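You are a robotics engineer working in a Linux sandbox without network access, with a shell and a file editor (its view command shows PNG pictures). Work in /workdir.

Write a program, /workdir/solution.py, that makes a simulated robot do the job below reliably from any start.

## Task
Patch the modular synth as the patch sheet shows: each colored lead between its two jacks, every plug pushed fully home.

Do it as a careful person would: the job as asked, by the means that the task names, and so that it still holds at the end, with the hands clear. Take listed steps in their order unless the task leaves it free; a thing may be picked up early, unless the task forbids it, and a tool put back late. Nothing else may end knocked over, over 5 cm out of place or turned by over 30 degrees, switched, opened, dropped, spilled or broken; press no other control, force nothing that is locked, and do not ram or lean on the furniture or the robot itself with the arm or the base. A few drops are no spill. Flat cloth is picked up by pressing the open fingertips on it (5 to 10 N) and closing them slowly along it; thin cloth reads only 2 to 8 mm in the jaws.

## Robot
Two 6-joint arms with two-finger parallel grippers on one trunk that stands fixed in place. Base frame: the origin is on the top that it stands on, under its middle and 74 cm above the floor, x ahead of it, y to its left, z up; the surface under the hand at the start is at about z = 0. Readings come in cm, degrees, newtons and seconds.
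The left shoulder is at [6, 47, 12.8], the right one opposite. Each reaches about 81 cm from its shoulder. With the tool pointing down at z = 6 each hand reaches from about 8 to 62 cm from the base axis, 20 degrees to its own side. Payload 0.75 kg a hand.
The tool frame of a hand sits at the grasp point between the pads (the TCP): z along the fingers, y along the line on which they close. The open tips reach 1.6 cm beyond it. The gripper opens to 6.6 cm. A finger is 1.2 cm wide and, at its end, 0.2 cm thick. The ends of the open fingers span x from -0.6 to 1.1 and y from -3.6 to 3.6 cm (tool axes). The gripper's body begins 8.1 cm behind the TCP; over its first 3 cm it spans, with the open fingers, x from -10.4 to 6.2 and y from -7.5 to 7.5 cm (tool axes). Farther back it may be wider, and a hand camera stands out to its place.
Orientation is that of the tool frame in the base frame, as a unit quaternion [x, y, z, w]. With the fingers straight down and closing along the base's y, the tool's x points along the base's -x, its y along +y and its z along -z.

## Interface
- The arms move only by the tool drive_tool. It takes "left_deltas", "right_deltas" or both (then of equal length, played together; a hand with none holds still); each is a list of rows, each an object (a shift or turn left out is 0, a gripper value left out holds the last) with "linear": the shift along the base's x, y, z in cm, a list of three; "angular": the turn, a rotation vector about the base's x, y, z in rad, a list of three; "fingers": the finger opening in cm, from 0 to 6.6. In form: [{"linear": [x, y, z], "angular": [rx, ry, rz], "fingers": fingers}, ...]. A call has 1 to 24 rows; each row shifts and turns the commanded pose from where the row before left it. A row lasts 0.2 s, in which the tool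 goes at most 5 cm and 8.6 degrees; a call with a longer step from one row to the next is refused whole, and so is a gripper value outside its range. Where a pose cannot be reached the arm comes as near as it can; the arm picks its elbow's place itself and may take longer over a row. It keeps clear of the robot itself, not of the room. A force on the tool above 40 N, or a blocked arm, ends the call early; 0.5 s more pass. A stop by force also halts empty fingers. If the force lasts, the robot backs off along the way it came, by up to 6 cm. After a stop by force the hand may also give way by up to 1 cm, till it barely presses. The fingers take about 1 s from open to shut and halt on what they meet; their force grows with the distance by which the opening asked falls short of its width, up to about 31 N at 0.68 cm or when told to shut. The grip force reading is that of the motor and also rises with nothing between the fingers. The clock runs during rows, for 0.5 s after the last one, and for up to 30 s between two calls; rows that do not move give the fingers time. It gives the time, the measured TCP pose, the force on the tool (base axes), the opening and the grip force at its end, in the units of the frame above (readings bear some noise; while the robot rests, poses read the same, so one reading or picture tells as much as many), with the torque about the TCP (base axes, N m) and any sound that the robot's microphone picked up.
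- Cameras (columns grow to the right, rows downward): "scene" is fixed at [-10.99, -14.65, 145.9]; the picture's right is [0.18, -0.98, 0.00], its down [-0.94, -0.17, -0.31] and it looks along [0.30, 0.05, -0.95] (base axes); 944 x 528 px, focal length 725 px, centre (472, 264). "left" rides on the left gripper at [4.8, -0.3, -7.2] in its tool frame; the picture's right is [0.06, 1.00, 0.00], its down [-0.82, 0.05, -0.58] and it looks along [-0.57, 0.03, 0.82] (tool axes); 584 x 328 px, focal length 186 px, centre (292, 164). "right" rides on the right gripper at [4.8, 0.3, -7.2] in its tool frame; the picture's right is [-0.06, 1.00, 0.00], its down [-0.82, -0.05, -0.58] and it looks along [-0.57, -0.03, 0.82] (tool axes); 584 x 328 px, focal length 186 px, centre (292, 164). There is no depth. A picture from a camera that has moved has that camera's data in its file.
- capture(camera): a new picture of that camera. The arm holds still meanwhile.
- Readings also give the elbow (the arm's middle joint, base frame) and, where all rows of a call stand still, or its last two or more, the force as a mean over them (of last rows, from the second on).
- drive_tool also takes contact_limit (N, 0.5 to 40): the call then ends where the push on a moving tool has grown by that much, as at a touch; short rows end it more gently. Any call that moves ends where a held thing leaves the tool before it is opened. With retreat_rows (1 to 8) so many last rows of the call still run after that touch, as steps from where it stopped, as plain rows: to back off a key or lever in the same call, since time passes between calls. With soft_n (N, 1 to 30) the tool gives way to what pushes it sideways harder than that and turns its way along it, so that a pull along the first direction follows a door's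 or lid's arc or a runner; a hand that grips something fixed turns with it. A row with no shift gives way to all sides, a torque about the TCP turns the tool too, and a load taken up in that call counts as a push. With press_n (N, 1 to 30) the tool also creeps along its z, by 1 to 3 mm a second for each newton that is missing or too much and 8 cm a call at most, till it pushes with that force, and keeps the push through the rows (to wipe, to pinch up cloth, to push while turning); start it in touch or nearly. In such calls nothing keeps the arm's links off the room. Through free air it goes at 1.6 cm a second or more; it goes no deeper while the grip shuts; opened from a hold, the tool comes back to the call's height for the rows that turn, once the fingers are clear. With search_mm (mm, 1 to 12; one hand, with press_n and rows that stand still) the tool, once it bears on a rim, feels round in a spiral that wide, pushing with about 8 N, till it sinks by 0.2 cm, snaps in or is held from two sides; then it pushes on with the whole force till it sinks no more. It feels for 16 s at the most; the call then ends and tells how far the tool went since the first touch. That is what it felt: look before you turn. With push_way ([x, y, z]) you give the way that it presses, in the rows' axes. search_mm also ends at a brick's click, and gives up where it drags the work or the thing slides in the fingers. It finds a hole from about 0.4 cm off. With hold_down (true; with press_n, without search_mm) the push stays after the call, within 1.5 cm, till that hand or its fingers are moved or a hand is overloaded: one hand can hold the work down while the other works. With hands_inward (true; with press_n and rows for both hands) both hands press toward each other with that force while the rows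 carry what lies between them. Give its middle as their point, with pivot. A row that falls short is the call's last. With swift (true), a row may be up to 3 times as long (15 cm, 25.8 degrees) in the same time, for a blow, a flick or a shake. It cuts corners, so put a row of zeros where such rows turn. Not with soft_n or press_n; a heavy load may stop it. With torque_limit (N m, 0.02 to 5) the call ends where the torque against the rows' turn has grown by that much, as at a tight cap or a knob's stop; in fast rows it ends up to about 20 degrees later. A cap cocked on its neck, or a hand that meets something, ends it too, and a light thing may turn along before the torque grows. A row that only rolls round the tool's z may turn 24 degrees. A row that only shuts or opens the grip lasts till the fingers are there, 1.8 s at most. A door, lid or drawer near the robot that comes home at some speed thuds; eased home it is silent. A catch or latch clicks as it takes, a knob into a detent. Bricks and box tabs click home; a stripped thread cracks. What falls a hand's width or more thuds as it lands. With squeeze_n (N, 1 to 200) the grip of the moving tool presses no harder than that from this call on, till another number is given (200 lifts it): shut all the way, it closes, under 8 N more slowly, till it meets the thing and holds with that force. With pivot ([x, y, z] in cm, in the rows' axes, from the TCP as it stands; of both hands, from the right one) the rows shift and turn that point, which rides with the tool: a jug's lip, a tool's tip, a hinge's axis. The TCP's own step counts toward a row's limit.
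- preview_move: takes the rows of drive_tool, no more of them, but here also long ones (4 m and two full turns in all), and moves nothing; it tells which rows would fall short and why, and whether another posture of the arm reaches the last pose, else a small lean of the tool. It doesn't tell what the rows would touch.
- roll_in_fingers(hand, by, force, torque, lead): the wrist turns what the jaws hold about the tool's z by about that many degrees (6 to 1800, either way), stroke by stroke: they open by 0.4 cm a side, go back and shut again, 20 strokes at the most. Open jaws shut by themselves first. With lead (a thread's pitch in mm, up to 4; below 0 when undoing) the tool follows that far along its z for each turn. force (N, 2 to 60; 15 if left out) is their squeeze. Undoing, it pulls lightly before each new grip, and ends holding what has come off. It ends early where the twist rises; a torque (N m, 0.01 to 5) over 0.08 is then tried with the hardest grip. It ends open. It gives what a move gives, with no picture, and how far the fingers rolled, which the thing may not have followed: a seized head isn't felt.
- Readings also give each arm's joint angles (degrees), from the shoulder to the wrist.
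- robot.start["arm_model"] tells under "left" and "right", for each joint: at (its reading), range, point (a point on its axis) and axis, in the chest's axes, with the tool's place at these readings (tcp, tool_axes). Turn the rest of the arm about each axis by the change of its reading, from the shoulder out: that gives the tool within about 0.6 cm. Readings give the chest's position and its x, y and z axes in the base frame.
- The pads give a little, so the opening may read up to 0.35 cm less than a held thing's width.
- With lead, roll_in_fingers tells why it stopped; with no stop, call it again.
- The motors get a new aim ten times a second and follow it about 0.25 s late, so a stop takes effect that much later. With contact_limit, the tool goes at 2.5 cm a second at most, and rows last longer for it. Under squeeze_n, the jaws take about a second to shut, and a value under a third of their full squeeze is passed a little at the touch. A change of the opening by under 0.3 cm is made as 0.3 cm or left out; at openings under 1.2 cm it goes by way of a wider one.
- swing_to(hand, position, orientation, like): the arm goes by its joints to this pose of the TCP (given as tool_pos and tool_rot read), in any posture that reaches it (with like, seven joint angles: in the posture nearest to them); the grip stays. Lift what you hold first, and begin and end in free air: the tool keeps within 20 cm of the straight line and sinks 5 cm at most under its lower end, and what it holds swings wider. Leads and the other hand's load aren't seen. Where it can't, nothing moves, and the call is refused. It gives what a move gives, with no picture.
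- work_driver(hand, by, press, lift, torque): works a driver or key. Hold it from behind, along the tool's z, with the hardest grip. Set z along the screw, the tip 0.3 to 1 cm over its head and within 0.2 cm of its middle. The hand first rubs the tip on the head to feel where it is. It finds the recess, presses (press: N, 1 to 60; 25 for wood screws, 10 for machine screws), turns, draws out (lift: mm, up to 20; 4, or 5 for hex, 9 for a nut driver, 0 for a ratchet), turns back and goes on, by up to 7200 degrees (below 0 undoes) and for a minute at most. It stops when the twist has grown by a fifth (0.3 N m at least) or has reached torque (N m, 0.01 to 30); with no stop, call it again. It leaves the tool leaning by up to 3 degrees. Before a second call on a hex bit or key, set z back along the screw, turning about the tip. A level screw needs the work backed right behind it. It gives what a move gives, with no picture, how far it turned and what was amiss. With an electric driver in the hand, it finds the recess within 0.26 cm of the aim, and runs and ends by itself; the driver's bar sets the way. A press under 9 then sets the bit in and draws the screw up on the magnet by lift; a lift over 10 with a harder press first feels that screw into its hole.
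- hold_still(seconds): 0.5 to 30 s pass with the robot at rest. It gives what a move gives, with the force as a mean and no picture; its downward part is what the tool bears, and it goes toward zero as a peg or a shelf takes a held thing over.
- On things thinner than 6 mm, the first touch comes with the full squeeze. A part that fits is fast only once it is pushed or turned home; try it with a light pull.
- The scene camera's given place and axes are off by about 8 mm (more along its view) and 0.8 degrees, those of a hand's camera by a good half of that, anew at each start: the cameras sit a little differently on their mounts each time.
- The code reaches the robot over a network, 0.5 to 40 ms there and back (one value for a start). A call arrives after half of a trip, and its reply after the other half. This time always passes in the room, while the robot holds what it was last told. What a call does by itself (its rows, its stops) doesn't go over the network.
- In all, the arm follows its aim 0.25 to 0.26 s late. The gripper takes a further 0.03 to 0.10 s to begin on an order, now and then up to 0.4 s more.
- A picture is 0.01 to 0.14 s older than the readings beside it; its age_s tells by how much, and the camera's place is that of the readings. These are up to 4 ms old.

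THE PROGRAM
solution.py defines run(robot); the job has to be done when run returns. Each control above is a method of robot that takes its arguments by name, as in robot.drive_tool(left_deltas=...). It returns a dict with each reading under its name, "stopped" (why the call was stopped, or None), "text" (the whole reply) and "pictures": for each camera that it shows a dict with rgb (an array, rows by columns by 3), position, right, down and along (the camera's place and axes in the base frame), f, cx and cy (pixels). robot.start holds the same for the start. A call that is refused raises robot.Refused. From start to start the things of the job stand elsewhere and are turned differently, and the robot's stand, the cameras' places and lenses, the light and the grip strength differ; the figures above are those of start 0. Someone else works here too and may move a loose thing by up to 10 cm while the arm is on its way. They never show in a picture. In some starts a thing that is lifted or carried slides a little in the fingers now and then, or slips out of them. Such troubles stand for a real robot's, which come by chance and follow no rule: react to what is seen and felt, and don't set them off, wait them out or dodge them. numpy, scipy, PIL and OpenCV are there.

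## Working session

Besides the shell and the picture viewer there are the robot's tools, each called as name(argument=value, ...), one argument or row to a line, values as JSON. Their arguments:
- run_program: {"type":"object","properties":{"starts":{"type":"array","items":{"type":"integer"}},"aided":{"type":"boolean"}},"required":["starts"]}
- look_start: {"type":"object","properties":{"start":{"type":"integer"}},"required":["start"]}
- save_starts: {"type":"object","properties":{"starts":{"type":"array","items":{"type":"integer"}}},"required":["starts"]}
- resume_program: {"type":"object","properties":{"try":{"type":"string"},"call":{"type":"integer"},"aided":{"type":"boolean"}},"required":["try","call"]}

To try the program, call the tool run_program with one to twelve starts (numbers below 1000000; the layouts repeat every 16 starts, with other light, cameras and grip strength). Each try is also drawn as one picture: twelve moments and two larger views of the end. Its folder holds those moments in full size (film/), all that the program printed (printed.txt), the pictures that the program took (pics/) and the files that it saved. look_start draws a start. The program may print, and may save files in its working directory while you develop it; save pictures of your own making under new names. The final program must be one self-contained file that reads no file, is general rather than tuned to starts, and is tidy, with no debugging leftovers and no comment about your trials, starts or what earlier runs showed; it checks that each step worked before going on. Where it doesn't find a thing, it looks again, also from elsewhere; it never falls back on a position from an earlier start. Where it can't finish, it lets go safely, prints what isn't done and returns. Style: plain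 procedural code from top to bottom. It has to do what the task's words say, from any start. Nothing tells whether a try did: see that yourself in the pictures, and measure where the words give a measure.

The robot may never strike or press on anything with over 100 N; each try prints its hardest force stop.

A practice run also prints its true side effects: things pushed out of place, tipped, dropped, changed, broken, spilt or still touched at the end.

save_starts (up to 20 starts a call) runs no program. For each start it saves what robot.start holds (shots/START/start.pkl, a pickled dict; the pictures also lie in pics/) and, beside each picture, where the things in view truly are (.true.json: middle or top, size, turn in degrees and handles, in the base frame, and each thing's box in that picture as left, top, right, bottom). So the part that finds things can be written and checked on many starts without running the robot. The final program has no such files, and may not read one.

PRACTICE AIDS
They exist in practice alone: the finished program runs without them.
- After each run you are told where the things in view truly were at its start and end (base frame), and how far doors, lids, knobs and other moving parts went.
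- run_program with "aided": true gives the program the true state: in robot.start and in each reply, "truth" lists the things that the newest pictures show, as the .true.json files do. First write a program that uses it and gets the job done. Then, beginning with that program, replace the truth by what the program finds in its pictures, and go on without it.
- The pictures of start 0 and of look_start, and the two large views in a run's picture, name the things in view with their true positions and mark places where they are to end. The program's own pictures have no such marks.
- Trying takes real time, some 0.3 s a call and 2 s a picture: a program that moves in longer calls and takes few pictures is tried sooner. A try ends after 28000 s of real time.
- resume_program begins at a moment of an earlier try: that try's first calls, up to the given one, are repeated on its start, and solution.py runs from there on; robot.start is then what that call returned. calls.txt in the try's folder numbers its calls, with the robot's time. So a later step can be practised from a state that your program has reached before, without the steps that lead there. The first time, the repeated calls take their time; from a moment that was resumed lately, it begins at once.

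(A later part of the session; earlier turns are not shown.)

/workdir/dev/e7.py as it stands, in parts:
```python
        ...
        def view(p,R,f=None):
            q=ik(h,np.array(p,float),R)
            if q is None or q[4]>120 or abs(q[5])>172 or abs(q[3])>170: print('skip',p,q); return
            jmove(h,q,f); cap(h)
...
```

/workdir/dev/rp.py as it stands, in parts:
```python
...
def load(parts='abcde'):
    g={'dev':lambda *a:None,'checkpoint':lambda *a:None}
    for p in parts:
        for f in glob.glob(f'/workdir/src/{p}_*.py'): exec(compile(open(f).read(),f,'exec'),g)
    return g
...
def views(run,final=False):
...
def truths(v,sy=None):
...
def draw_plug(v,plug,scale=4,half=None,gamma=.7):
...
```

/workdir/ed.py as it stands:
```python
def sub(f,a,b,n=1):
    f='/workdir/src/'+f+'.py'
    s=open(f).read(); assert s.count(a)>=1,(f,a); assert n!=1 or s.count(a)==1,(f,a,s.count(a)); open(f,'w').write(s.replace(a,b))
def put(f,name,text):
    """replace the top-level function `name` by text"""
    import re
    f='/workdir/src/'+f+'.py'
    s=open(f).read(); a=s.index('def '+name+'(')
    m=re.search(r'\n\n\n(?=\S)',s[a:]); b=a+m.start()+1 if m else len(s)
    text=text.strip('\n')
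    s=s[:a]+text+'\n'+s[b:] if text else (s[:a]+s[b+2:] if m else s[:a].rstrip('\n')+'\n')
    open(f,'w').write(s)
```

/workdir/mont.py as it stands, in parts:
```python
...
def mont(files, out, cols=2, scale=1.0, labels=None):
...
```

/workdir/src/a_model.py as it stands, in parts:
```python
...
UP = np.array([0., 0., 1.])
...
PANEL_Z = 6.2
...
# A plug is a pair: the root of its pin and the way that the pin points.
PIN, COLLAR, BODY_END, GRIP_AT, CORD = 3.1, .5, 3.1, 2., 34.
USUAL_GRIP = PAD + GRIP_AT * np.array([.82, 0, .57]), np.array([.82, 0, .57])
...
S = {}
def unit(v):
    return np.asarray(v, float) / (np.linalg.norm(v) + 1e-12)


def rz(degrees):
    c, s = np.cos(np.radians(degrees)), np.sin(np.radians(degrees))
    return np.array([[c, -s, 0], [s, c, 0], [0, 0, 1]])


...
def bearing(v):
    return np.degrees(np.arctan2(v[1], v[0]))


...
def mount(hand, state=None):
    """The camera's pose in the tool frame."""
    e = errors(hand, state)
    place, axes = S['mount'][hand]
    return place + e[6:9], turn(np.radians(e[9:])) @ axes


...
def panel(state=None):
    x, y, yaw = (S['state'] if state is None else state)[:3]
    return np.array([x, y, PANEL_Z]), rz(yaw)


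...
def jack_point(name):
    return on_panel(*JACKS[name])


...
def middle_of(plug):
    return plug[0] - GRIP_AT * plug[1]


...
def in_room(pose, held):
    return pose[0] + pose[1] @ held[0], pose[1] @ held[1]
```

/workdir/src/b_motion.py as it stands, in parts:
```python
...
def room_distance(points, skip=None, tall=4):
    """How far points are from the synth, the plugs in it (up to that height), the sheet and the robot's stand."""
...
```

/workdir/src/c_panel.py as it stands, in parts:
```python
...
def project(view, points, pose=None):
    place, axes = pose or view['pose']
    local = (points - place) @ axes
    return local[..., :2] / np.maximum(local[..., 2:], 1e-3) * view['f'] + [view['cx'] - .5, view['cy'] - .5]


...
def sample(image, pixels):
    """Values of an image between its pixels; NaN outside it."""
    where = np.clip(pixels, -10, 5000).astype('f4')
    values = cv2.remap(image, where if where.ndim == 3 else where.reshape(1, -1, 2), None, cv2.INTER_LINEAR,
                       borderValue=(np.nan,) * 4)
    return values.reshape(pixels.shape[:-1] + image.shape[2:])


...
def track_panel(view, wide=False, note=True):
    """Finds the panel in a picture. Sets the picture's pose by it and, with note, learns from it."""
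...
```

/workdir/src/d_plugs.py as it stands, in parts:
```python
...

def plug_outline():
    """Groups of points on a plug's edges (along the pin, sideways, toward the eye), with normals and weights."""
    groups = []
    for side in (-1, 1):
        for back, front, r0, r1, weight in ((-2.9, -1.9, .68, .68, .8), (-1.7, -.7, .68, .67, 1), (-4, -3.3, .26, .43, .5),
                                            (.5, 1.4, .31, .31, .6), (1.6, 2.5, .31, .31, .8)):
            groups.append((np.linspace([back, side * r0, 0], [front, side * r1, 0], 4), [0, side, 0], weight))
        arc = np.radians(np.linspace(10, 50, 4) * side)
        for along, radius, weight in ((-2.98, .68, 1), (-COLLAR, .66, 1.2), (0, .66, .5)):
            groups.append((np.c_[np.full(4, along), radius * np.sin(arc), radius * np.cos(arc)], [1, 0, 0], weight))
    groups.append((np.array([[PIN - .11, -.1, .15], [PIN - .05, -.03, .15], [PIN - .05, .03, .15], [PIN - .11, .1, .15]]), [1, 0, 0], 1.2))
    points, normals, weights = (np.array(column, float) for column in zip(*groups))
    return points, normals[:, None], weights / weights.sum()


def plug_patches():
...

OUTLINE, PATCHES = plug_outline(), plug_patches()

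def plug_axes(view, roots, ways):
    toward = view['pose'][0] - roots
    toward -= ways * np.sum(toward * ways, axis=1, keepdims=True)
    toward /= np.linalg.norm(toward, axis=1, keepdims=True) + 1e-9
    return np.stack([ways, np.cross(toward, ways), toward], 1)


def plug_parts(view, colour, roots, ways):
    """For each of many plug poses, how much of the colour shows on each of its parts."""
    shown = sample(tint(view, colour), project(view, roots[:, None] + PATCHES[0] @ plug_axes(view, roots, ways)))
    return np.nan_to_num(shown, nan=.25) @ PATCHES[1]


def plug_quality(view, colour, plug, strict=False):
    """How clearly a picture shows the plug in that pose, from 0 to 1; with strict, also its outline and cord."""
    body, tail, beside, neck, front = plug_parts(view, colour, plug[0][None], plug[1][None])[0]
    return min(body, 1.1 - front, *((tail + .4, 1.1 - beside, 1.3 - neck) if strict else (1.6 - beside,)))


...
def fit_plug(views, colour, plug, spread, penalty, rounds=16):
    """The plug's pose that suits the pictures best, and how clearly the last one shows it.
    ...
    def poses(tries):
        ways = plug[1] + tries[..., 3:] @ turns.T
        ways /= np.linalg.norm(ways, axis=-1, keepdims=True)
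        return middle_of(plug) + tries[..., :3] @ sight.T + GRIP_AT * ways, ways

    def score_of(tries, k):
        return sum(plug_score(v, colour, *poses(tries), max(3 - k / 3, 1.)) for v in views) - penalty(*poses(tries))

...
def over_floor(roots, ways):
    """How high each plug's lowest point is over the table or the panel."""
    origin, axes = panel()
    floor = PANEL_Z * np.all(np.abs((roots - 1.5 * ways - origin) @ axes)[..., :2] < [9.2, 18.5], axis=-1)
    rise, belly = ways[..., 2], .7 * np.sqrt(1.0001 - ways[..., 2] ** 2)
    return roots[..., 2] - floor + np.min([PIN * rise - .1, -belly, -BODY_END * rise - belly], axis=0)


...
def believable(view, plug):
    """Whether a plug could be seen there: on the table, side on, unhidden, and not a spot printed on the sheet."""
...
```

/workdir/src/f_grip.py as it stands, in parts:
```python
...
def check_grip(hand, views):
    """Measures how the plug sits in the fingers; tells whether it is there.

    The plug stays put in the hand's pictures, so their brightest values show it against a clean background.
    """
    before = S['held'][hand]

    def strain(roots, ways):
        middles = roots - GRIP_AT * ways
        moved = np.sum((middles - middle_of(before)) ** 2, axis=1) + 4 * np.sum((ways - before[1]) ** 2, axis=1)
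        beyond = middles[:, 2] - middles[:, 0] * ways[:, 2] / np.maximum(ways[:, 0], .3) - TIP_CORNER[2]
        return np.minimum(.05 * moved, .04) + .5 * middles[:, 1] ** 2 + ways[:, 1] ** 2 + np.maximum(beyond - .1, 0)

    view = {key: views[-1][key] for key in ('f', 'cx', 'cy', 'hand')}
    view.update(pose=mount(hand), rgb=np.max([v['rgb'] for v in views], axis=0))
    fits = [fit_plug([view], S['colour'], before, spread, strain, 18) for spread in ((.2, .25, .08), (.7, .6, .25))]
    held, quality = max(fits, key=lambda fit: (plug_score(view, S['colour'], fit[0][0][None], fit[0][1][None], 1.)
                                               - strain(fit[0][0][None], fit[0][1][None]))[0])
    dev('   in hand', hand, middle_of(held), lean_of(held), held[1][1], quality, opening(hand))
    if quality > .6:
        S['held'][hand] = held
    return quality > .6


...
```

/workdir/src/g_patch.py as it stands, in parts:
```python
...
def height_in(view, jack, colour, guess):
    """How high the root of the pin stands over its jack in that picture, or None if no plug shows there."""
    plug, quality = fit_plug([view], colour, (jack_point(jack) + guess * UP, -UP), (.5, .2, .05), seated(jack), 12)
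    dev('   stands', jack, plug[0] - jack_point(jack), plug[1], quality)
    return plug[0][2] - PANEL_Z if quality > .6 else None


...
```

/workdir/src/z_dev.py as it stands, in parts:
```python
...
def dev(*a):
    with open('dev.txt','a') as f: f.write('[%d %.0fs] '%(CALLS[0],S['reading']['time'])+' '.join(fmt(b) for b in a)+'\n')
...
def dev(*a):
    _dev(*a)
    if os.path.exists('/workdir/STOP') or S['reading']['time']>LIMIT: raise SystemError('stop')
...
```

View /workdir/v/m.png

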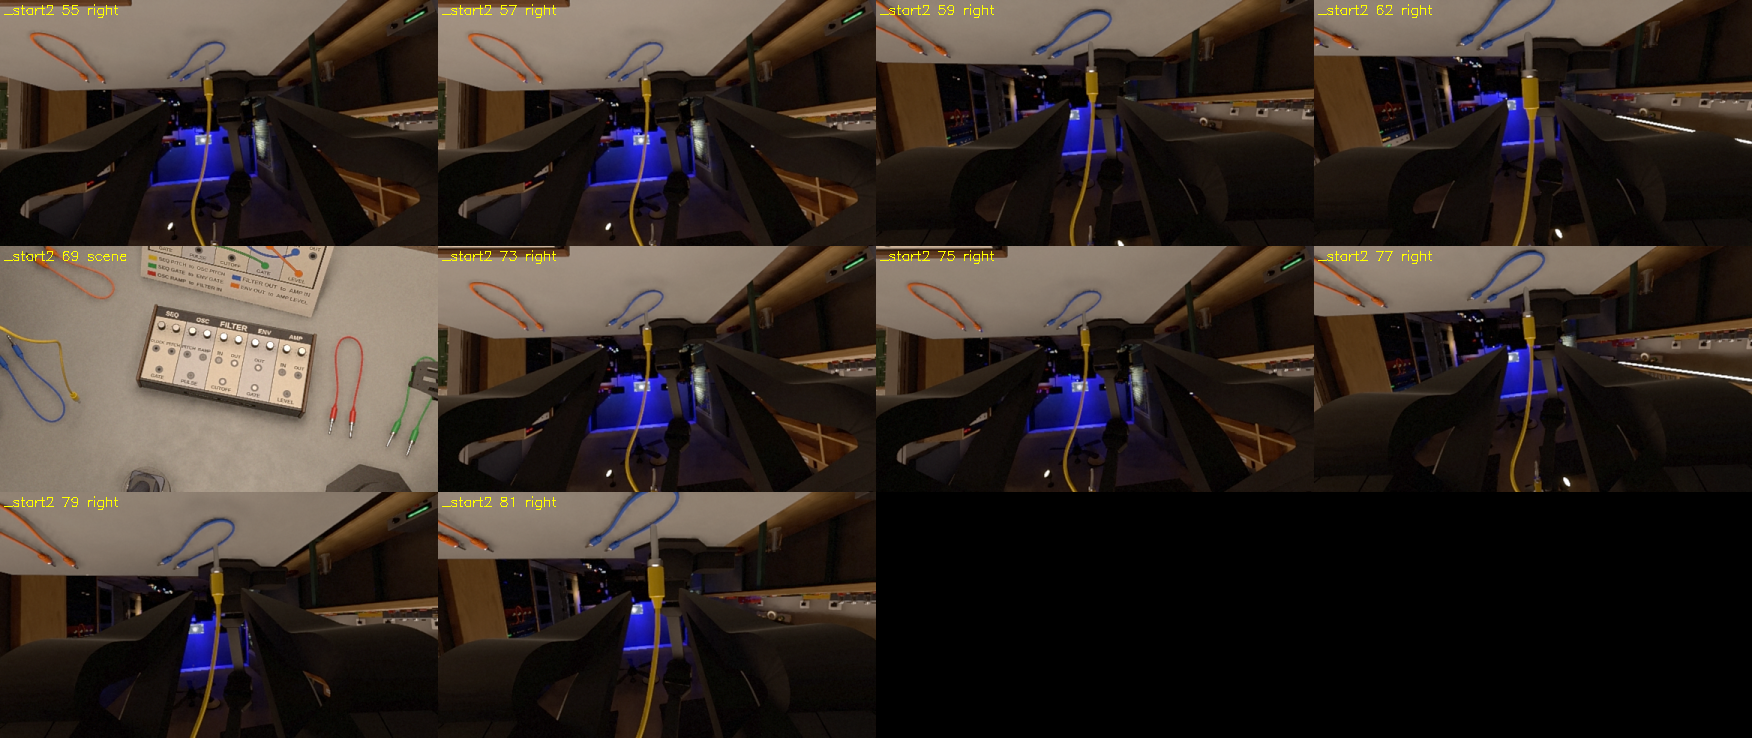

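```bash
cd /workdir && cat t18.py; python3 t18.py 027_start2 49 110 | cut -c1-200 | head -24
```

```text
from dev.rp import *
for v in views(sys.argv[1]):
    if int(sys.argv[2])<=v['call']<=int(sys.argv[3]): print(v['call'],v['hand'],[(x[1].round(1).tolist(),x[3]) for x in truths(v) if x[0]==S['colour']])
49 left [([37.8, 38.6, 0.7], 90), ([42.3, 38.4, 5.7], 89)]
55 right [([14.7, 17.6, 9.9], 1), ([15.0, 24.7, 42.0], 29)]
57 right [([14.7, 17.6, 9.9], 1), ([15.0, 24.7, 42.0], 29)]
59 right [([14.7, 17.6, 9.9], 1), ([15.0, 24.7, 42.0], 29)]
62 right [([14.7, 17.6, 9.9], 1), ([15.0, 24.7, 42.0], 29)]
73 right [([14.6, 17.8, 10.0], 1), ([14.6, 24.6, 41.3], 29)]
75 right [([14.6, 17.8, 10.0], 1), ([14.6, 24.6, 41.3], 29)]
77 right [([14.6, 17.8, 10.0], 1), ([14.6, 24.6, 41.3], 29)]
79 right [([14.6, 17.8, 10.0], 1), ([14.6, 24.6, 41.3], 29)]
81 right [([14.6, 17.8, 10.0], 1), ([14.6, 24.6, 41.3], 29)]
92 right [([14.1, 17.9, 9.2], 1), ([14.7, 24.4, 41.1], 30)]
94 right [([14.1, 17.9, 9.2], 1), ([14.7, 24.4, 41.1], 30)]
96 right [([14.1, 17.9, 9.2], 1), ([14.7, 24.4, 41.1], 30)]
99 right [([14.1, 17.9, 9.2], 1), ([14.7, 24.4, 41.1], 30)]
102 right [([14.1, 17.9, 9.2], 1), ([14.7, 24.4, 41.2], 30)]
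105 right [([14.1, 17.9, 9.2], 1), ([14.7, 24.4, 41.2], 30)]
```

```bash
cd /workdir && cat > t38.py <<'E'
# dataset of plug views with truth
from dev.rp import *
D=[]
for run in ('025_start0','025_start5','026_start3','026_start2','026_start4','026_start15','027_start2','027_start15'):
    n=0
    for v in views(run):
        c=S['colour']
        if c is None or v['hand'] in S['held'] or abs(v['width']-3.2)>.3 and v['width']<6: continue
        for name,p,way,tilt in truths(v):
            if name!=c: continue
            if tilt>86 and abs(p[2]-.7)<.15: kind='lying'
            elif tilt<7 and over_floor(p,-UP)>.3 and p[2]<16 and room_distance(p[None])[0]>2: kind='hang'; way=-UP
            else: continue
            plug=(p,way); d=np.linalg.norm(middle_of(plug)-v['pose'][0])
            if d<34 and believable(v,plug):
                if kind=='lying' and plug_quality(v,c,(p,-way))>plug_quality(v,c,plug): plug=(p,-way)
                D.append(dict(view={k:v[k] for k in('rgb','f','cx','cy','hand','pose','width')},colour=c,plug=plug,kind=kind,d=d,run=run,call=v['call'],white=S['white'],state=S['state'])); n+=1
    print(run,n)
import random; random.seed(0); random.shuffle(D)
keep=[];cnt={}
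for e in D:
    k=(e['kind'],e['colour'],e['run'][:3]=='027',int(e['d']>13.5)+int(e['d']>19)); cnt[k]=cnt.get(k,0)+1
    if cnt[k]<=8: keep.append(e)
print(len(keep)); pickle.dump(keep,open('dev/plugs.pkl','wb'))
ims=[];labs=[]
for e in [e for e in keep if e['kind']=='hang' and e['d']<13.5][:12]:
    S['white']=e['white']; f=fit_plug([e['view']],e['colour'],e['plug'],(.3,.6,.08),slant)[0]
    ims.append(draw_plug(e['view'],f,gamma=1)); labs.append('%s %d %+.2f'%(e['run'][:3],e['call'],np.linalg.norm(middle_of(f)-e['view']['pose'][0])-e['d']))
mont(ims,'/workdir/v/m.png',4,1,labs)
E
python3 t38.py
```

```text
025_start0 51
025_start5 58
026_start3 60
026_start2 118
026_start4 108
026_start15 139
027_start2 69
027_start15 164
300
```

View /workdir/v/m.png

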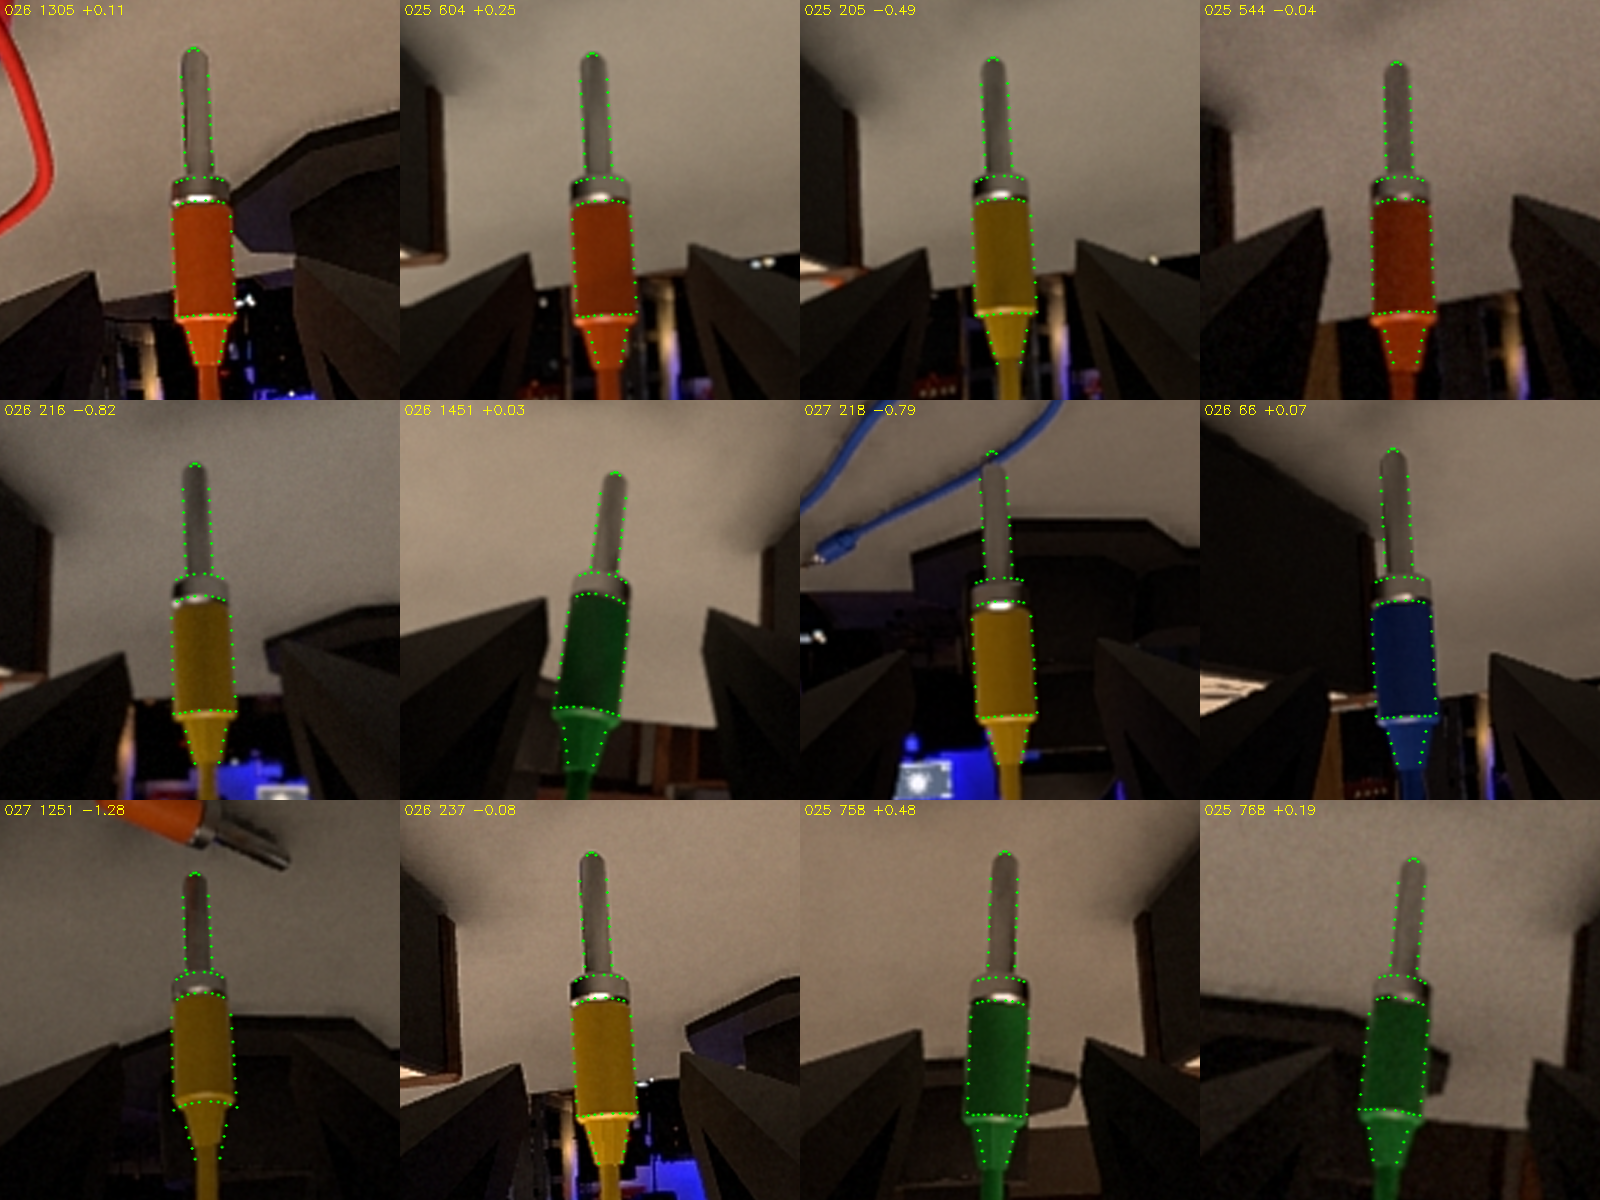

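```bash
cd /workdir && nproc && cat > t39.py <<'E'
from dev.rp import *
from multiprocessing import Pool
cv2.setNumThreads(1)
D=pickle.load(open('dev/plugs.pkl','rb'))
S.update(sheet=None,standing={})
G=fit_plug.__globals__
def make(mode,knee,cw,blur=.7,pmin=1.,gamma=1.):
    def plug_score(view, colour, roots, ways, pixels):
        if 'sh' not in view:
            view['sh'] = cv2.GaussianBlur((100*(view['rgb']/100.)**gamma).astype('f4'), (0, 0), blur)
        points, normals, weights = OUTLINE
        axes = plug_axes(view, roots, ways)
        px=max(pixels,pmin) if pixels>1 else pmin
        step = (px / view['f'] * np.linalg.norm(view['pose'][0] - roots, axis=1))[:, None, None, None] * normals
        inner, outer = [sample(view['sh'], project(view, roots[:, None] + p.reshape(len(roots), -1, 3) @ axes))
                        .reshape(len(roots), -1, 4, 3).mean(2) for p in (points - step, points + step)]
        level=np.linalg.norm(inner + outer, axis=2)
        if mode=='mean': level=np.nanmedian(level,axis=0)
        if mode=='const': level=200
        edges = np.nan_to_num(np.linalg.norm(inner - outer, axis=2) / (level + 40))
        w=np.interp(pixels,(1,2),(cw,.6))
        return w * plug_parts(view, colour, roots, ways) @ PATCHES[2] + edges / (edges + knee) @ weights
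    return plug_score
def one(a):
    cfg,k=a; e=D[k]; G['plug_score']=make(*cfg); S['white']=e['white']; S['state']=e['state']; v=dict(e['view'])
    r=np.random.default_rng(k); p=e['plug'][0]+r.normal(0,.2,3)+unit(e['plug'][0]-v['pose'][0])*r.normal(0,.04*e['d']); w=unit(e['plug'][1]+r.normal(0,.06,3))
    f,q=fit_plug([v],e['colour'],(p,w),(.5,.06*e['d'],.12),slant if e['kind']=='hang' else unrest)
    return 100*(np.linalg.norm(middle_of(f)-v['pose'][0])/e['d']-1),np.degrees(np.arccos(min(f[1]@e['plug'][1],1)))
if __name__=='__main__':
  import warnings; warnings.simplefilter('ignore')
  cls=np.array([('L' if e['kind']=='lying' else 'D' if e['run'][:3]=='027' else 'B')+str(int(e['d']>13.5)+int(e['d']>19)) for e in D])
  with Pool(4) as P:
    for cfg in eval(sys.argv[1]):
        R=np.array(P.map(one,[(cfg,k) for k in range(len(D))]))
        print(cfg,' '.join('%s %+.1f/%.1f/%.0f'%(c,np.median(R[cls==c,0]),np.percentile(np.abs(R[cls==c,0]),85),np.percentile(R[cls==c,1],85)) for c in sorted(set(cls))),flush=True)
E
export OMP_NUM_THREADS=1 OPENBLAS_NUM_THREADS=1; time python3 t39.py "[('ratio',.12,.6),('mean',.12,.6),('const',.12,.6),('mean',.12,.15),('mean',.25,.15),('mean',.12,.15,.5,.7)]"
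```

```text
2
('ratio', 0.12, 0.6) B0 +0.5/4.3/5 B1 +4.2/8.8/11 B2 +11.1/19.4/12 D0 -6.9/9.5/7 D1 -9.9/13.2/13 D2 -13.7/17.0/11 L0 -1.3/5.0/3 L1 -0.7/3.6/3 L2 +0.1/1.0/2
('mean', 0.12, 0.6) B0 -0.2/3.4/5 B1 +2.8/5.0/10 B2 +9.3/16.7/10 D0 -5.3/6.5/7 D1 -6.7/9.0/8 D2 -11.8/15.8/9 L0 -1.0/4.6/3 L1 -0.7/3.7/3 L2 +0.1/0.9/2
('const', 0.12, 0.6) B0 -0.4/3.9/5 B1 +2.5/4.7/10 B2 +9.1/16.2/11 D0 -4.7/6.4/7 D1 -6.5/8.9/9 D2 -11.5/15.0/9 L0 -0.9/4.1/3 L1 -0.7/3.8/3 L2 +0.0/0.9/2
('mean', 0.12, 0.15) B0 -0.2/3.3/5 B1 +2.8/5.9/9 B2 +8.0/11.5/9 D0 -5.7/6.7/7 D1 -5.6/8.6/8 D2 -7.8/11.2/8 L0 -1.0/4.8/3 L1 -0.6/3.4/2 L2 -0.0/0.9/2
('mean', 0.25, 0.15) B0 +0.0/3.8/5 B1 +3.3/6.1/9 B2 +7.8/10.8/9 D0 -5.4/6.3/7 D1 -6.0/7.1/7 D2 -7.8/11.1/8 L0 -0.9/4.8/3 L1 -0.6/4.0/2 L2 -0.0/0.9/2
('mean', 0.12, 0.15, 0.5, 0.7) B0 -0.6/3.3/5 B1 +2.5/4.9/9 B2 +5.6/9.8/8 D0 -5.5/6.6/7 D1 -6.2/8.2/8 D2 -8.8/11.4/8 L0 -1.1/4.9/3 L1 -0.7/3.3/2 L2 -0.0/1.0/2
real	2m29.383s
user	4m35.685s
sys	0m16.442s
```

```bash
cd /workdir && sed -i 's/Pool(4)/Pool(2)/' t39.py; export OMP_NUM_THREADS=1 OPENBLAS_NUM_THREADS=1; time python3 t39.py "[('mean',.2,.15,.5,.7,2.2),('mean',.2,.15,.5,.7,1.5)]"; cat > t40.py <<'E'
from dev.rp import *
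D=pickle.load(open('dev/plugs.pkl','rb'))
S.update(sheet=None,standing={})
for e in sorted([e for e in D if e['kind']=='hang' and e['d']<13.5],key=lambda e:(e['run'],e['call'])):
    v=e['view']; S['white']=e['white']; f=fit_plug([v],e['colour'],e['plug'],(.3,.6,.08),slant)[0]
    # width profile across the body
    ax=plug_axes(v,f[0][None],f[1][None])[0]
    u=np.arange(-1.3,1.301,.02); s=np.linspace(-2.6,-.9,12)
    P=f[0]+s[:,None,None]*ax[0]+u[None,:,None]*ax[1]
    prof=sample(v['rgb'].astype('f4'),project(v,P)).mean(0)
    g=np.linalg.norm(prof[2:]-prof[:-2],axis=1); uu=u[1:-1]
    def edge(sg):
        m=(uu*sg>.5)&(uu*sg<.9); w=np.maximum(g[m]-.5*g[m].max(),0); return (uu[m]*w).sum()/w.sum()
    d=np.linalg.norm(middle_of(f)-v['pose'][0]); wd=(edge(1)-edge(-1))*e['d']/d
    print(e['run'],e['call'],v['hand'][0],e['colour'][:3],'f %.0f'%v['f'],'d %.1f fit %+.2f'%(e['d'],d-e['d']),'width at true range %.3f'%wd,'bg',prof[:10].mean().round(),prof[-10:].mean().round(),'lat',((middle_of(f)*1-middle_of(e['plug']))@v['pose'][1]).round(2))
E
python3 t40.py
```

```text
('mean', 0.2, 0.15, 0.5, 0.7, 2.2) B0 -1.7/3.8/6 B1 +0.4/3.0/6 B2 +1.4/4.7/6 D0 -4.9/5.7/5 D1 -4.5/5.5/6 D2 -6.2/8.6/5 L0 -0.2/5.3/3 L1 -0.5/3.4/3 L2 -0.0/1.0/2
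('mean', 0.2, 0.15, 0.5, 0.7, 1.5) B0 -1.0/3.6/6 B1 +1.5/4.6/7 B2 +3.4/6.9/7 D0 -5.0/6.2/6 D1 -5.5/6.5/7 D2 -7.6/10.5/7 L0 -0.6/4.9/3 L1 -0.7/3.8/3 L2 -0.0/1.0/2
025_start0 60 r blu f 186 d 11.0 fit -0.03 width at true range 1.349 bg 88.0 93.0 lat [-0.1  -0.22 -0.05]
025_start0 202 r yel f 186 d 11.2 fit -0.25 width at true range 1.329 bg 77.0 92.0 lat [-0.03 -0.21 -0.27]
025_start0 544 r ora f 186 d 12.7 fit -0.04 width at true range 1.348 bg 92.0 100.0 lat [-0.11 -0.24 -0.05]
025_start0 551 r ora f 186 d 10.8 fit -0.12 width at true range 1.358 bg 77.0 94.0 lat [-0.06 -0.15 -0.13]
025_start0 768 l gre f 186 d 13.3 fit +0.19 width at true range 1.345 bg 69.0 11.0 lat [0.11 0.16 0.22]
025_start0 771 l gre f 186 d 11.0 fit +0.35 width at true range 1.362 bg 62.0 8.0 lat [0.05 0.06 0.36]
025_start5 67 r blu f 186 d 11.6 fit +0.47 width at true range 1.307 bg 89.0 93.0 lat [-0.12 -0.1   0.46]
025_start5 205 r yel f 186 d 11.6 fit -0.49 width at true range 1.304 bg 83.0 80.0 lat [-0.11  0.29 -0.45]
025_start5 398 l red f 186 d 11.7 fit -0.62 width at true range 1.437 bg 39.0 11.0 lat [-0.08  0.3  -0.58]
025_start5 604 r ora f 186 d 11.6 fit +0.25 width at true range 1.300 bg 80.0 86.0 lat [-0.08  0.01  0.26]
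025_start5 758 l gre f 186 d 11.0 fit +0.48 width at true range 1.279 bg 67.0 52.0 lat [ 0.01 -0.04  0.48]
026_start15 67 r blu f 186 d 10.8 fit +0.16 width at true range 1.323 bg 69.0 77.0 lat [0.18 0.09 0.18]
026_start15 227 r yel f 186 d 10.7 fit -0.02 width at true range 1.312 bg 62.0 77.0 lat [ 0.12  0.13 -0.  ]
026_start15 784 r ora f 186 d 10.9 fit -0.03 width at true range 1.342 bg 63.0 76.0 lat [ 0.04  0.12 -0.01]
026_start2 66 r blu f 186 d 10.9 fit +0.07 width at true range 1.393 bg 85.0 16.0 lat [-0.07 -0.07  0.06]
026_start2 464 r yel f 186 d 10.9 fit +0.00 width at true range 1.395 bg 42.0 57.0 lat [0.06 0.05 0.01]
026_start3 67 r blu f 186 d 12.4 fit +0.82 width at true range 1.292 bg 52.0 85.0 lat [-0.06 -0.04  0.83]
026_start3 71 r blu f 186 d 10.2 fit +0.44 width at true range 1.301 bg 84.0 91.0 lat [-0.03 -0.07  0.44]
026_start3 210 r yel f 186 d 12.8 fit +0.27 width at true range 1.312 bg 62.0 89.0 lat [ 0.09 -0.03  0.27]
026_start3 216 r yel f 186 d 10.6 fit -0.82 width at true range 1.337 bg 82.0 89.0 lat [ 0.21  0.1  -0.8 ]
026_start3 387 l red f 186 d 10.7 fit +0.35 width at true range 1.330 bg 89.0 105.0 lat [ 0.07 -0.1   0.34]
026_start3 517 r ora f 186 d 10.7 fit +0.37 width at true range 1.418 bg 13.0 94.0 lat [ 0.2  -0.15  0.36]
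026_start3 522 r ora f 186 d 10.4 fit -0.05 width at true range 1.340 bg 74.0 83.0 lat [ 0.15 -0.09 -0.05]
026_start3 658 l gre f 186 d 10.8 fit +0.29 width at true range 1.330 bg 112.0 109.0 lat [ 0.02 -0.05  0.28]
026_start4 72 r blu f 186 d 10.3 fit +0.03 width at true range 1.357 bg 99.0 102.0 lat [-0.3  -0.21 -0.01]
026_start4 234 r yel f 186 d 13.2 fit +0.30 width at true range 1.324 bg 119.0 122.0 lat [-0.19 -0.03  0.3 ]
026_start4 237 r yel f 186 d 10.5 fit -0.08 width at true range 1.346 bg 77.0 92.0 lat [-0.17 -0.07 -0.09]
026_start4 727 l red f 186 d 11.8 fit +0.20 width at true range 1.342 bg 130.0 23.0 lat [-0.09 -0.02  0.19]
026_start4 732 l red f 186 d 10.3 fit -0.45 width at true range 1.327 bg 64.0 31.0 lat [-0.1   0.27 -0.42]
026_start4 1305 r ora f 186 d 13.1 fit +0.11 width at true range 1.314 bg 43.0 93.0 lat [-0.33  0.05  0.12]
026_start4 1308 r ora f 186 d 10.7 fit -0.44 width at true range 1.378 bg 35.0 81.0 lat [-0.26  0.22 -0.42]
026_start4 1451 l gre f 186 d 9.7 fit +0.03 width at true range 1.342 bg 126.0 9.0 lat [0.   0.01 0.03]
026_start4 1458 l gre f 186 d 10.3 fit +0.05 width at true range 1.266 bg 80.0 45.0 lat [0.01 0.07 0.06]
027_start15 549 r ora f 186 d 13.2 fit -0.93 width at true range 1.453 bg 6.0 5.0 lat [ 0.12  0.35 -0.87]
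027_start15 595 r ora f 186 d 13.2 fit -0.98 width at true range 1.459 bg 7.0 9.0 lat [ 0.07  0.37 -0.91]
027_start15 1184 r yel f 186 d 12.9 fit -0.71 width at true range 1.435 bg 6.0 9.0 lat [-0.05  0.1  -0.71]
027_start15 1204 r yel f 186 d 12.6 fit -0.34 width at true range 1.429 bg 6.0 10.0 lat [ 0.03  0.11 -0.32]
027_start15 1251 r yel f 186 d 12.6 fit -1.28 width at true range 1.457 bg 7.0 21.0 lat [ 0.01  0.48 -1.22]
027_start15 1271 r yel f 186 d 12.7 fit -0.51 width at true range 1.433 bg 6.0 12.0 lat [ 0.04  0.08 -0.5 ]
027_start15 1289 r yel f 186 d 13.0 fit -1.32 width at true range 1.445 bg 5.0 8.0 lat [-0.02  0.49 -1.26]
027_start2 218 r yel f 186 d 13.3 fit -0.79 width at true range 1.421 bg 8.0 5.0 lat [ 0.02  0.04 -0.79]
027_start2 242 r yel f 186 d 13.1 fit -0.89 width at true range 1.437 bg 8.0 6.0 lat [-0.04  0.13 -0.88]
027_start2 316 r yel f 186 d 12.9 fit -0.91 width at true range 1.441 bg 9.0 7.0 lat [-0.09  0.27 -0.88]
real	0m54.215s
user	1m38.357s
sys	0m5.997s
```

```bash
cd /workdir && cat > t41.py <<'E'
import sys; sys.argv=['x']
from t39 import *
import warnings; warnings.simplefilter('ignore')
G['plug_score']=make('mean',.2,.15,.5,.7,2.2)
acc={}
for e in D:
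    if e['d']>14: continue
    v=dict(e['view']); S['white']=e['white']; S['state']=e['state']
    f=fit_plug([v],e['colour'],e['plug'],(.3,.5,.06),slant if e['kind']=='hang' else unrest)[0]
    ax=plug_axes(v,f[0][None],f[1][None])[0]; lin=(100*(v['rgb']/100.)**2.2).astype('f4')
    d=np.linalg.norm(middle_of(f)-v['pose'][0]); k=e['d']/d
    u=np.arange(-.3,.301,.01); row=[]
    for g in range(len(OUTLINE[0])):
        P=f[0]+(OUTLINE[0][g][:,None]+u[None,:,None]*OUTLINE[1][g])@ax
        prof=sample(lin,project(v,P)).mean(0); gr=np.linalg.norm(prof[6:]-prof[:-6],axis=1); uu=u[3:-3]
        m=np.abs(uu-uu[np.argmax(gr*(np.abs(uu)<.18))])<.1; w=np.maximum(gr-.5*gr[m].max(),0)*m
        row.append((uu*w).sum()/w.sum())
    r=np.array(row); r=np.r_[(r[:8]+r[8:16])/2,r[16]]
    acc.setdefault('L' if e['kind']=='lying' else 'D' if e['run'][:3]=='027' else 'B',[]).append(np.r_[r,k])
print('body1 body2 relief pin1 pin2 shoulder collar root tip | true/fit range')
for c,a in acc.items(): a=np.array(a); print(c,len(a),np.round(np.nanmedian(a,0),3).tolist(),'\n   sd',np.round(np.nanstd(a,0),2).tolist())
E
python3 t41.py; grep -o '"name": "[a-z]* plug"[^}]*' shots/2/pics/*scene.true.json | head -2 | cut -c1-300; python3 - <<'E'
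import json,glob
T=json.load(open(glob.glob('/workdir/shots/2/pics/*scene.true.json')[0]))['things']
print([t for t in T if 'plug' in t['name']][0])
E
```

```text
body1 body2 relief pin1 pin2 shoulder collar root tip | true/fit range
L 43 [-0.012, -0.02, -0.003, -0.087, -0.053, -0.012, -0.005, 0.048, 0.0, 1.001] 
   sd [0.04, 0.05, 0.05, 0.07, 0.06, 0.02, 0.03, 0.05, 0.01, 0.03]
B 40 [0.007, 0.001, 0.039, -0.001, -0.003, 0.004, -0.003, 0.054, 0.002, 1.017] 
   sd [0.02, 0.01, 0.03, 0.01, 0.01, 0.03, 0.04, 0.03, 0.01, 0.02]
D 10 [-0.015, -0.008, 0.017, -0.009, -0.008, -0.014, -0.05, -0.014, 0.006, 1.051] 
   sd [0.01, 0.01, 0.02, 0.01, 0.01, 0.02, 0.05, 0.04, 0.05, 0.01]
"name": "yellow plug", "centre": [37.8, 38.7, 0.7], "size": [1.4, 1.4, 6.2], "yaw": -180.0, "tilt": 90, "foot_top_z": [-0.3, 1.7], "box": [216, 172, 255, 184]
"name": "yellow plug", "centre": [41.9, 38.7, 0.7], "size": [1.4, 1.4, 6.2], "yaw": -180.0, "tilt": 90, "foot_top_z": [-0.3, 1.7], "box": [224, 152, 262, 164]
{'name': 'yellow plug', 'centre': [37.8, 38.7, 0.7], 'size': [1.4, 1.4, 6.2], 'yaw': -180.0, 'tilt': 90, 'foot_top_z': [-0.3, 1.7], 'box': [216, 172, 255, 184]}
```

```bash
cd /workdir && cp src/d_plugs.py dev/d_old.py && python3 - <<'E'
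from ed import *
put('d_plugs','plug_outline','''
def plug_outline():
    """Groups of points on a plug's edges (along the pin, sideways, toward the eye), with normals and weights."""
    groups = []
    for side in (-1, 1):
        for back, front, r0, r1, weight in ((-3, -2, .695, .695, .8), (-1.8, -.8, .695, .685, 1), (-4.1, -3.4, .29, .46, .5),
                                            (.5, 1.4, .315, .315, .6), (1.6, 2.5, .315, .315, .8)):
            groups.append((np.linspace([back, side * r0, 0], [front, side * r1, 0], 4), [0, side, 0], weight))
        arc = np.radians(np.linspace(10, 50, 4) * side)
        for along, radius, weight in ((-BODY_END, .695, 1), (-COLLAR, .675, 1.2), (0, .675, .5)):
            groups.append((np.c_[np.full(4, along), radius * np.sin(arc), radius * np.cos(arc)], [1, 0, 0], weight))
    tip = [[PIN - .11, -.1, .15], [PIN - .05, -.03, .15], [PIN - .05, .03, .15], [PIN - .11, .1, .15]]
    points, normals, weights = (np.array(column, float) for column in zip(*groups, (tip, [1, 0, 0], 1.2)))
    return points, normals[:, None], weights / weights.sum()
''')
put('d_plugs','plug_score','''
def plug_score(view, colour, roots, ways, pixels=.7):
    """How well colours and edges (compared that many pixels to either side) agree with each of many plug poses.

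    Edges are measured in linear light, where blur does not shift them toward their dark side.
    """
    if 'light' not in view:
        view['light'] = cv2.GaussianBlur((100 * (view['rgb'] / 100.) ** 2.2).astype('f4'), (0, 0), .5)
    points, normals, weights = OUTLINE
    axes = plug_axes(view, roots, ways)
    step = (pixels / view['f'] * np.linalg.norm(view['pose'][0] - roots, axis=1))[:, None, None, None] * normals
    inner, outer = [sample(view['light'], project(view, roots[:, None] + p.reshape(len(roots), -1, 3) @ axes))
                    .reshape(len(roots), -1, 4, 3).mean(2) for p in (points - step, points + step)]
    level = np.median(np.nan_to_num(np.linalg.norm(inner + outer, axis=2)), axis=0)
    edges = np.nan_to_num(np.linalg.norm(inner - outer, axis=2)) / (level + LV)
    colours = plug_parts(view, colour, roots, ways) @ PATCHES[2]
    return np.interp(pixels, (1, 2), (CW, .6)) * colours + edges / (edges + KN) @ weights
''')
sub('d_plugs',"max(3 - k / 3, 1.))","max(3 - k / 3, .7))")
sub('d_plugs',"OUTLINE, PATCHES =","LV,CW,KN=40,.2,.2\nOUTLINE, PATCHES =")
sub('a_model',"3.1, .5, 3.1, 2., 34.","3.1, .56, 3.1, 2., 34.")
sub('f_grip','''    held, quality = max(fits, key=lambda fit: (plug_score(view, S['colour'], fit[0][0][None], fit[0][1][None], 1.)
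                                               - strain(fit[0][0][None], fit[0][1][None]))[0])
''','''    roots, ways = np.transpose([plug for plug, _ in fits], (1, 0, 2))
    held, quality = fits[np.argmax(plug_score(view, S['colour'], roots, ways) - strain(roots, ways))]
''')
E
sed -i "s/G\['plug_score'\]=make(\*cfg)/G.update(LV=cfg[0],CW=cfg[1],KN=cfg[2])/" t39.py; export OMP_NUM_THREADS=1 OPENBLAS_NUM_THREADS=1; python3 t39.py "[(40,.2,.2),(15,.2,.2),(15,.3,.15)]"; cat t30.py t32.py
```

```text
(40, 0.2, 0.2) B0 +0.6/4.0/6 B1 +3.7/5.9/7 B2 +5.6/9.6/7 D0 -1.9/2.5/5 D1 -2.7/3.5/9 D2 -4.7/8.3/6 L0 +1.6/4.7/3 L1 +0.2/2.7/3 L2 +0.1/1.1/3
(15, 0.2, 0.2) B0 +0.5/4.0/6 B1 +3.7/5.9/7 B2 +5.3/9.2/6 D0 -1.9/2.5/5 D1 -2.7/3.7/9 D2 -4.8/8.4/6 L0 +1.7/4.7/3 L1 +0.2/2.7/3 L2 +0.1/1.1/3
(15, 0.3, 0.15) B0 +0.5/4.0/6 B1 +3.8/5.9/7 B2 +6.1/10.2/7 D0 -2.0/2.8/6 D1 -2.8/4.1/9 D2 -5.9/9.9/8 L0 +1.5/4.7/3 L1 +0.4/2.8/3 L2 +0.1/1.1/3
from dev.rp import *
import pickle,re
for run in sys.argv[1:]:
  d=glob.glob(f'runs/{run}*')[0]
  pk={}; cur=None
  for l in open(d+'/dev.txt'):
    m=re.match(r'\[(\d+) (\d+)s\]\s+(.*)',l)
    if m.group(3).startswith('heading'): jack=' '.join(m.group(3).split()[2:4])
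    if m.group(3).startswith('poke'):
        if cur is None: cur=int(m.group(1))
        v=[float(x) for x in re.findall(r'-?\d+\.\d*',m.group(3))]
        pk[cur]=(jack,v[2])
    elif not m.group(3).startswith('>>'): cur=None
  for v in views(run):
    if v['truth']: T=truths(v)
    if v['call'] not in pk: continue
    h=v['hand']; held=v['log']['held'][h]; jack,dep=pk[v['call']]
    kin=in_room(tool(h),held)
    ok=track_panel(v,note=False)
    place,ax=v['pose']; mp,ma=mount(h); R=ax@ma.T; tp=place-R@mp
    root,way=in_room((tp,R),held)
    t=min([x for x in T if x[0]==S['colour']],key=lambda x:np.linalg.norm(x[1]-root))
    sy=S['tsy']; o,A=panel()
    loc=rz(-(sy['yaw']+90))@(t[1]-[*S['state'][:2],0]); est=A.T@(root-o)+[0,0,PANEL_Z]
    hd=rz(-(bearing(R[:,2])-S['state'][2]))
    J=np.r_[JACKS[jack],PANEL_Z]
    print(v['call'],h[0],jack,ok,'root true-jack',hd@(loc-J),'true-est',hd@(loc-est),'seen-kin tip',(hd@A.T@(tip_of((root,way))-tip_of(kin))),'tilt est %.0f true %d'%(np.degrees(np.arccos(-way[2])),t[3]),'MISS' if dep>-.6 else '')
from dev.rp import *
import re
# height_in vs truth on views logged before 'home'
for run in sys.argv[1:]:
  d=glob.glob(f'runs/{run}*')[0]; pk={}
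  for l in open(d+'/dev.txt'):
    m=re.match(r'\[(\d+) (\d+)s\]\s+stands (\w+ \w+) \[(.*?)\]',l)
    if m and float(m.group(4).split()[2])<1: pk[int(m.group(1))]=(m.group(3),float(m.group(4).split()[2]))
  for v in views(run):
    if v['truth']: T=truths(v)
    if v['call'] not in pk: continue
    jack,old=pk[v['call']]; track_panel(v,note=False)
    t=min([x for x in T if x[0]==S['colour']],key=lambda x:np.linalg.norm(x[1]-jack_point(jack)))
    print(v['call'],jack,'old',old,'new %.2f'%height_in(v,jack,S['colour'],.3),'true %.1f'%(t[1][2]-6.3))
```

```bash
cd /workdir && cat > t42.py <<'E'
# replay check_grip + height_in with the present model, compare with truth
from dev.rp import *
import re
R=[];H=[]
for run in sys.argv[1:]:
  d=glob.glob(f'runs/{run}*')[0]
  pk={}; cur=None; ih={}; st={}
  for l in open(d+'/dev.txt'):
    m=re.match(r'\[(\d+) (\d+)s\]\s+(.*)',l); t=m.group(3)
    if t.startswith('heading'): jack=' '.join(t.split()[2:4])
    if t.startswith('in hand'): ih[int(m.group(1))]=1
    k=re.match(r'stands (\w+ \w+) \[(.*?)\]',t)
    if k and float(k.group(2).split()[2])<1: st[int(m.group(1))]=(k.group(1),float(k.group(2).split()[2]))
    if t.startswith('poke'):
        if cur is None: cur=int(m.group(1))
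        pk[cur]=(jack,[float(x) for x in re.findall(r'-?\d+\.\d*',t)][2])
    elif not t.startswith('>>'): cur=None
  last=[]; new={}
  for v in views(run):
    h=v['hand']; last=(last+[v])[-4:]
    if v['truth']: T=truths(v)
    if v['call'] in ih and h in S['held'] and all(x['width']<1.6 and x['hand']==h for x in last):
        S['held']=dict(S['held']); check_grip(h,last); new[h]=S['held'][h]
    if v['call'] in st and v['width']>2 and len(H)<60:
        jack,old=st[v['call']]; track_panel(v,note=False); c=S['standing'].get(jack,S['colour'])
        t=min([x for x in T if x[0]==c],key=lambda x:np.linalg.norm(x[1]-jack_point(jack))); n=height_in(v,jack,c,.3)
        if n is not None: H.append((t[1][2]-6.3,old,n))
    if v['call'] not in pk: continue
    jack,dep=pk[v['call']]; ok=track_panel(v,note=False)
    place,ax=v['pose']; mp,ma=mount(h); Rr=ax@ma.T; tp=place-Rr@mp; row=[]
    for held in (v['log']['held'][h],new[h]):
        root,way=in_room((tp,Rr),held)
        t=min([x for x in T if x[0]==S['colour']],key=lambda x:np.linalg.norm(x[1]-root))
        sy=S['tsy']; o,A=panel(); loc=rz(-(sy['yaw']+90))@(t[1]-[*S['state'][:2],0]); est=A.T@(root-o)+[0,0,PANEL_Z]
        hd=rz(-(bearing(Rr[:,2])-S['state'][2])); row+=[*(hd@(loc-est)),np.degrees(np.arccos(-way[2]))-t[3]]
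    R.append(row+[h=='left',dep>-.6])
  a=np.array(R); 
R=np.array(R); H=np.array(H)
for h in (0,1):
    a=R[R[:,8]==h]; print('hand',h,len(a),'mean',a.mean(0),'\n    sd',a.std(0))
print('home old/new',H[H[:,0]<.05].mean(0),H[H[:,0]<.05].std(0),H[H[:,0]<.05].max(0)); print(H[H[:,0]>=.05].T)
E
export OMP_NUM_THREADS=1 OPENBLAS_NUM_THREADS=1; time python3 t42.py 025_start0 025_start5 026_start3 026_start4 026_start15 027_start2 027_start15
```

```text
hand 0 42 mean [ 0.07 -0.    0.01 -2.73 -0.01  0.    0.09 -1.65  0.    0.31] 
    sd [0.14 0.04 0.14 9.01 0.13 0.04 0.14 8.57 0.   0.46]
hand 1 49 mean [ 0.1   0.01 -0.01 -1.12  0.02  0.01  0.06  0.1   1.    0.47] 
    sd [0.14 0.04 0.04 0.84 0.12 0.04 0.05 1.1  0.   0.5 ]
home old/new [0.   0.09 0.01] [0.   0.04 0.05] [0.   0.27 0.19]
[[0.2 ]
 [0.28]
 [0.15]]
real	1m15.482s
user	1m9.395s
sys	0m2.961s
```

```bash
cd /workdir && export OMP_NUM_THREADS=1; (python3 t30.py 025_start0 025_start5 026_start3 026_start2 026_start4 027_start2 027_start15; python3 t30.py 026_start15 | awk '$1<800') > v/t30.txt; python3 - <<'E'
import re,numpy as np
R=[]
for l in open('/workdir/v/t30.txt'):
    b=re.findall(r'\[(.*?)\]',l); a=[[float(x) for x in s.split()] for s in b]
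    R.append([a[0][0],a[0][1],a[1][0],'MISS' in l,l.split()[1]=='l'])
R=np.array(R)
for lo,hi in ((-.6,-.25),(-.25,-.17),(-.17,-.1),(-.1,-.03),(-.03,.04),(.04,.12),(.12,.5)):
    a=R[(R[:,0]>=lo)&(R[:,0]<hi)]; print(lo,hi,len(a),'miss',a[:,3].sum(),'lat of misses',a[a[:,3]>0,1],'lat hits max',np.abs(a[a[:,3]==0,1]).max(initial=0))
E
```

```text
-0.6 -0.25 5 miss 1.0 lat of misses [-0.03] lat hits max 0.14
-0.25 -0.17 14 miss 2.0 lat of misses [-0.09  0.04] lat hits max 0.13
-0.17 -0.1 10 miss 2.0 lat of misses [-0.06  0.01] lat hits max 0.1
-0.1 -0.03 15 miss 4.0 lat of misses [ 0.17  0.08  0.08 -0.02] lat hits max 0.2
-0.03 0.04 8 miss 1.0 lat of misses [0.35] lat hits max 0.14
0.04 0.12 9 miss 1.0 lat of misses [0.1] lat hits max 0.19
0.12 0.5 20 miss 14.0 lat of misses [ 0.16  0.    0.07  0.05 -0.03 -0.03  0.02  0.02 -0.27  0.09 -0.06  0.01
  0.2  -0.11] lat hits max 0.08
```

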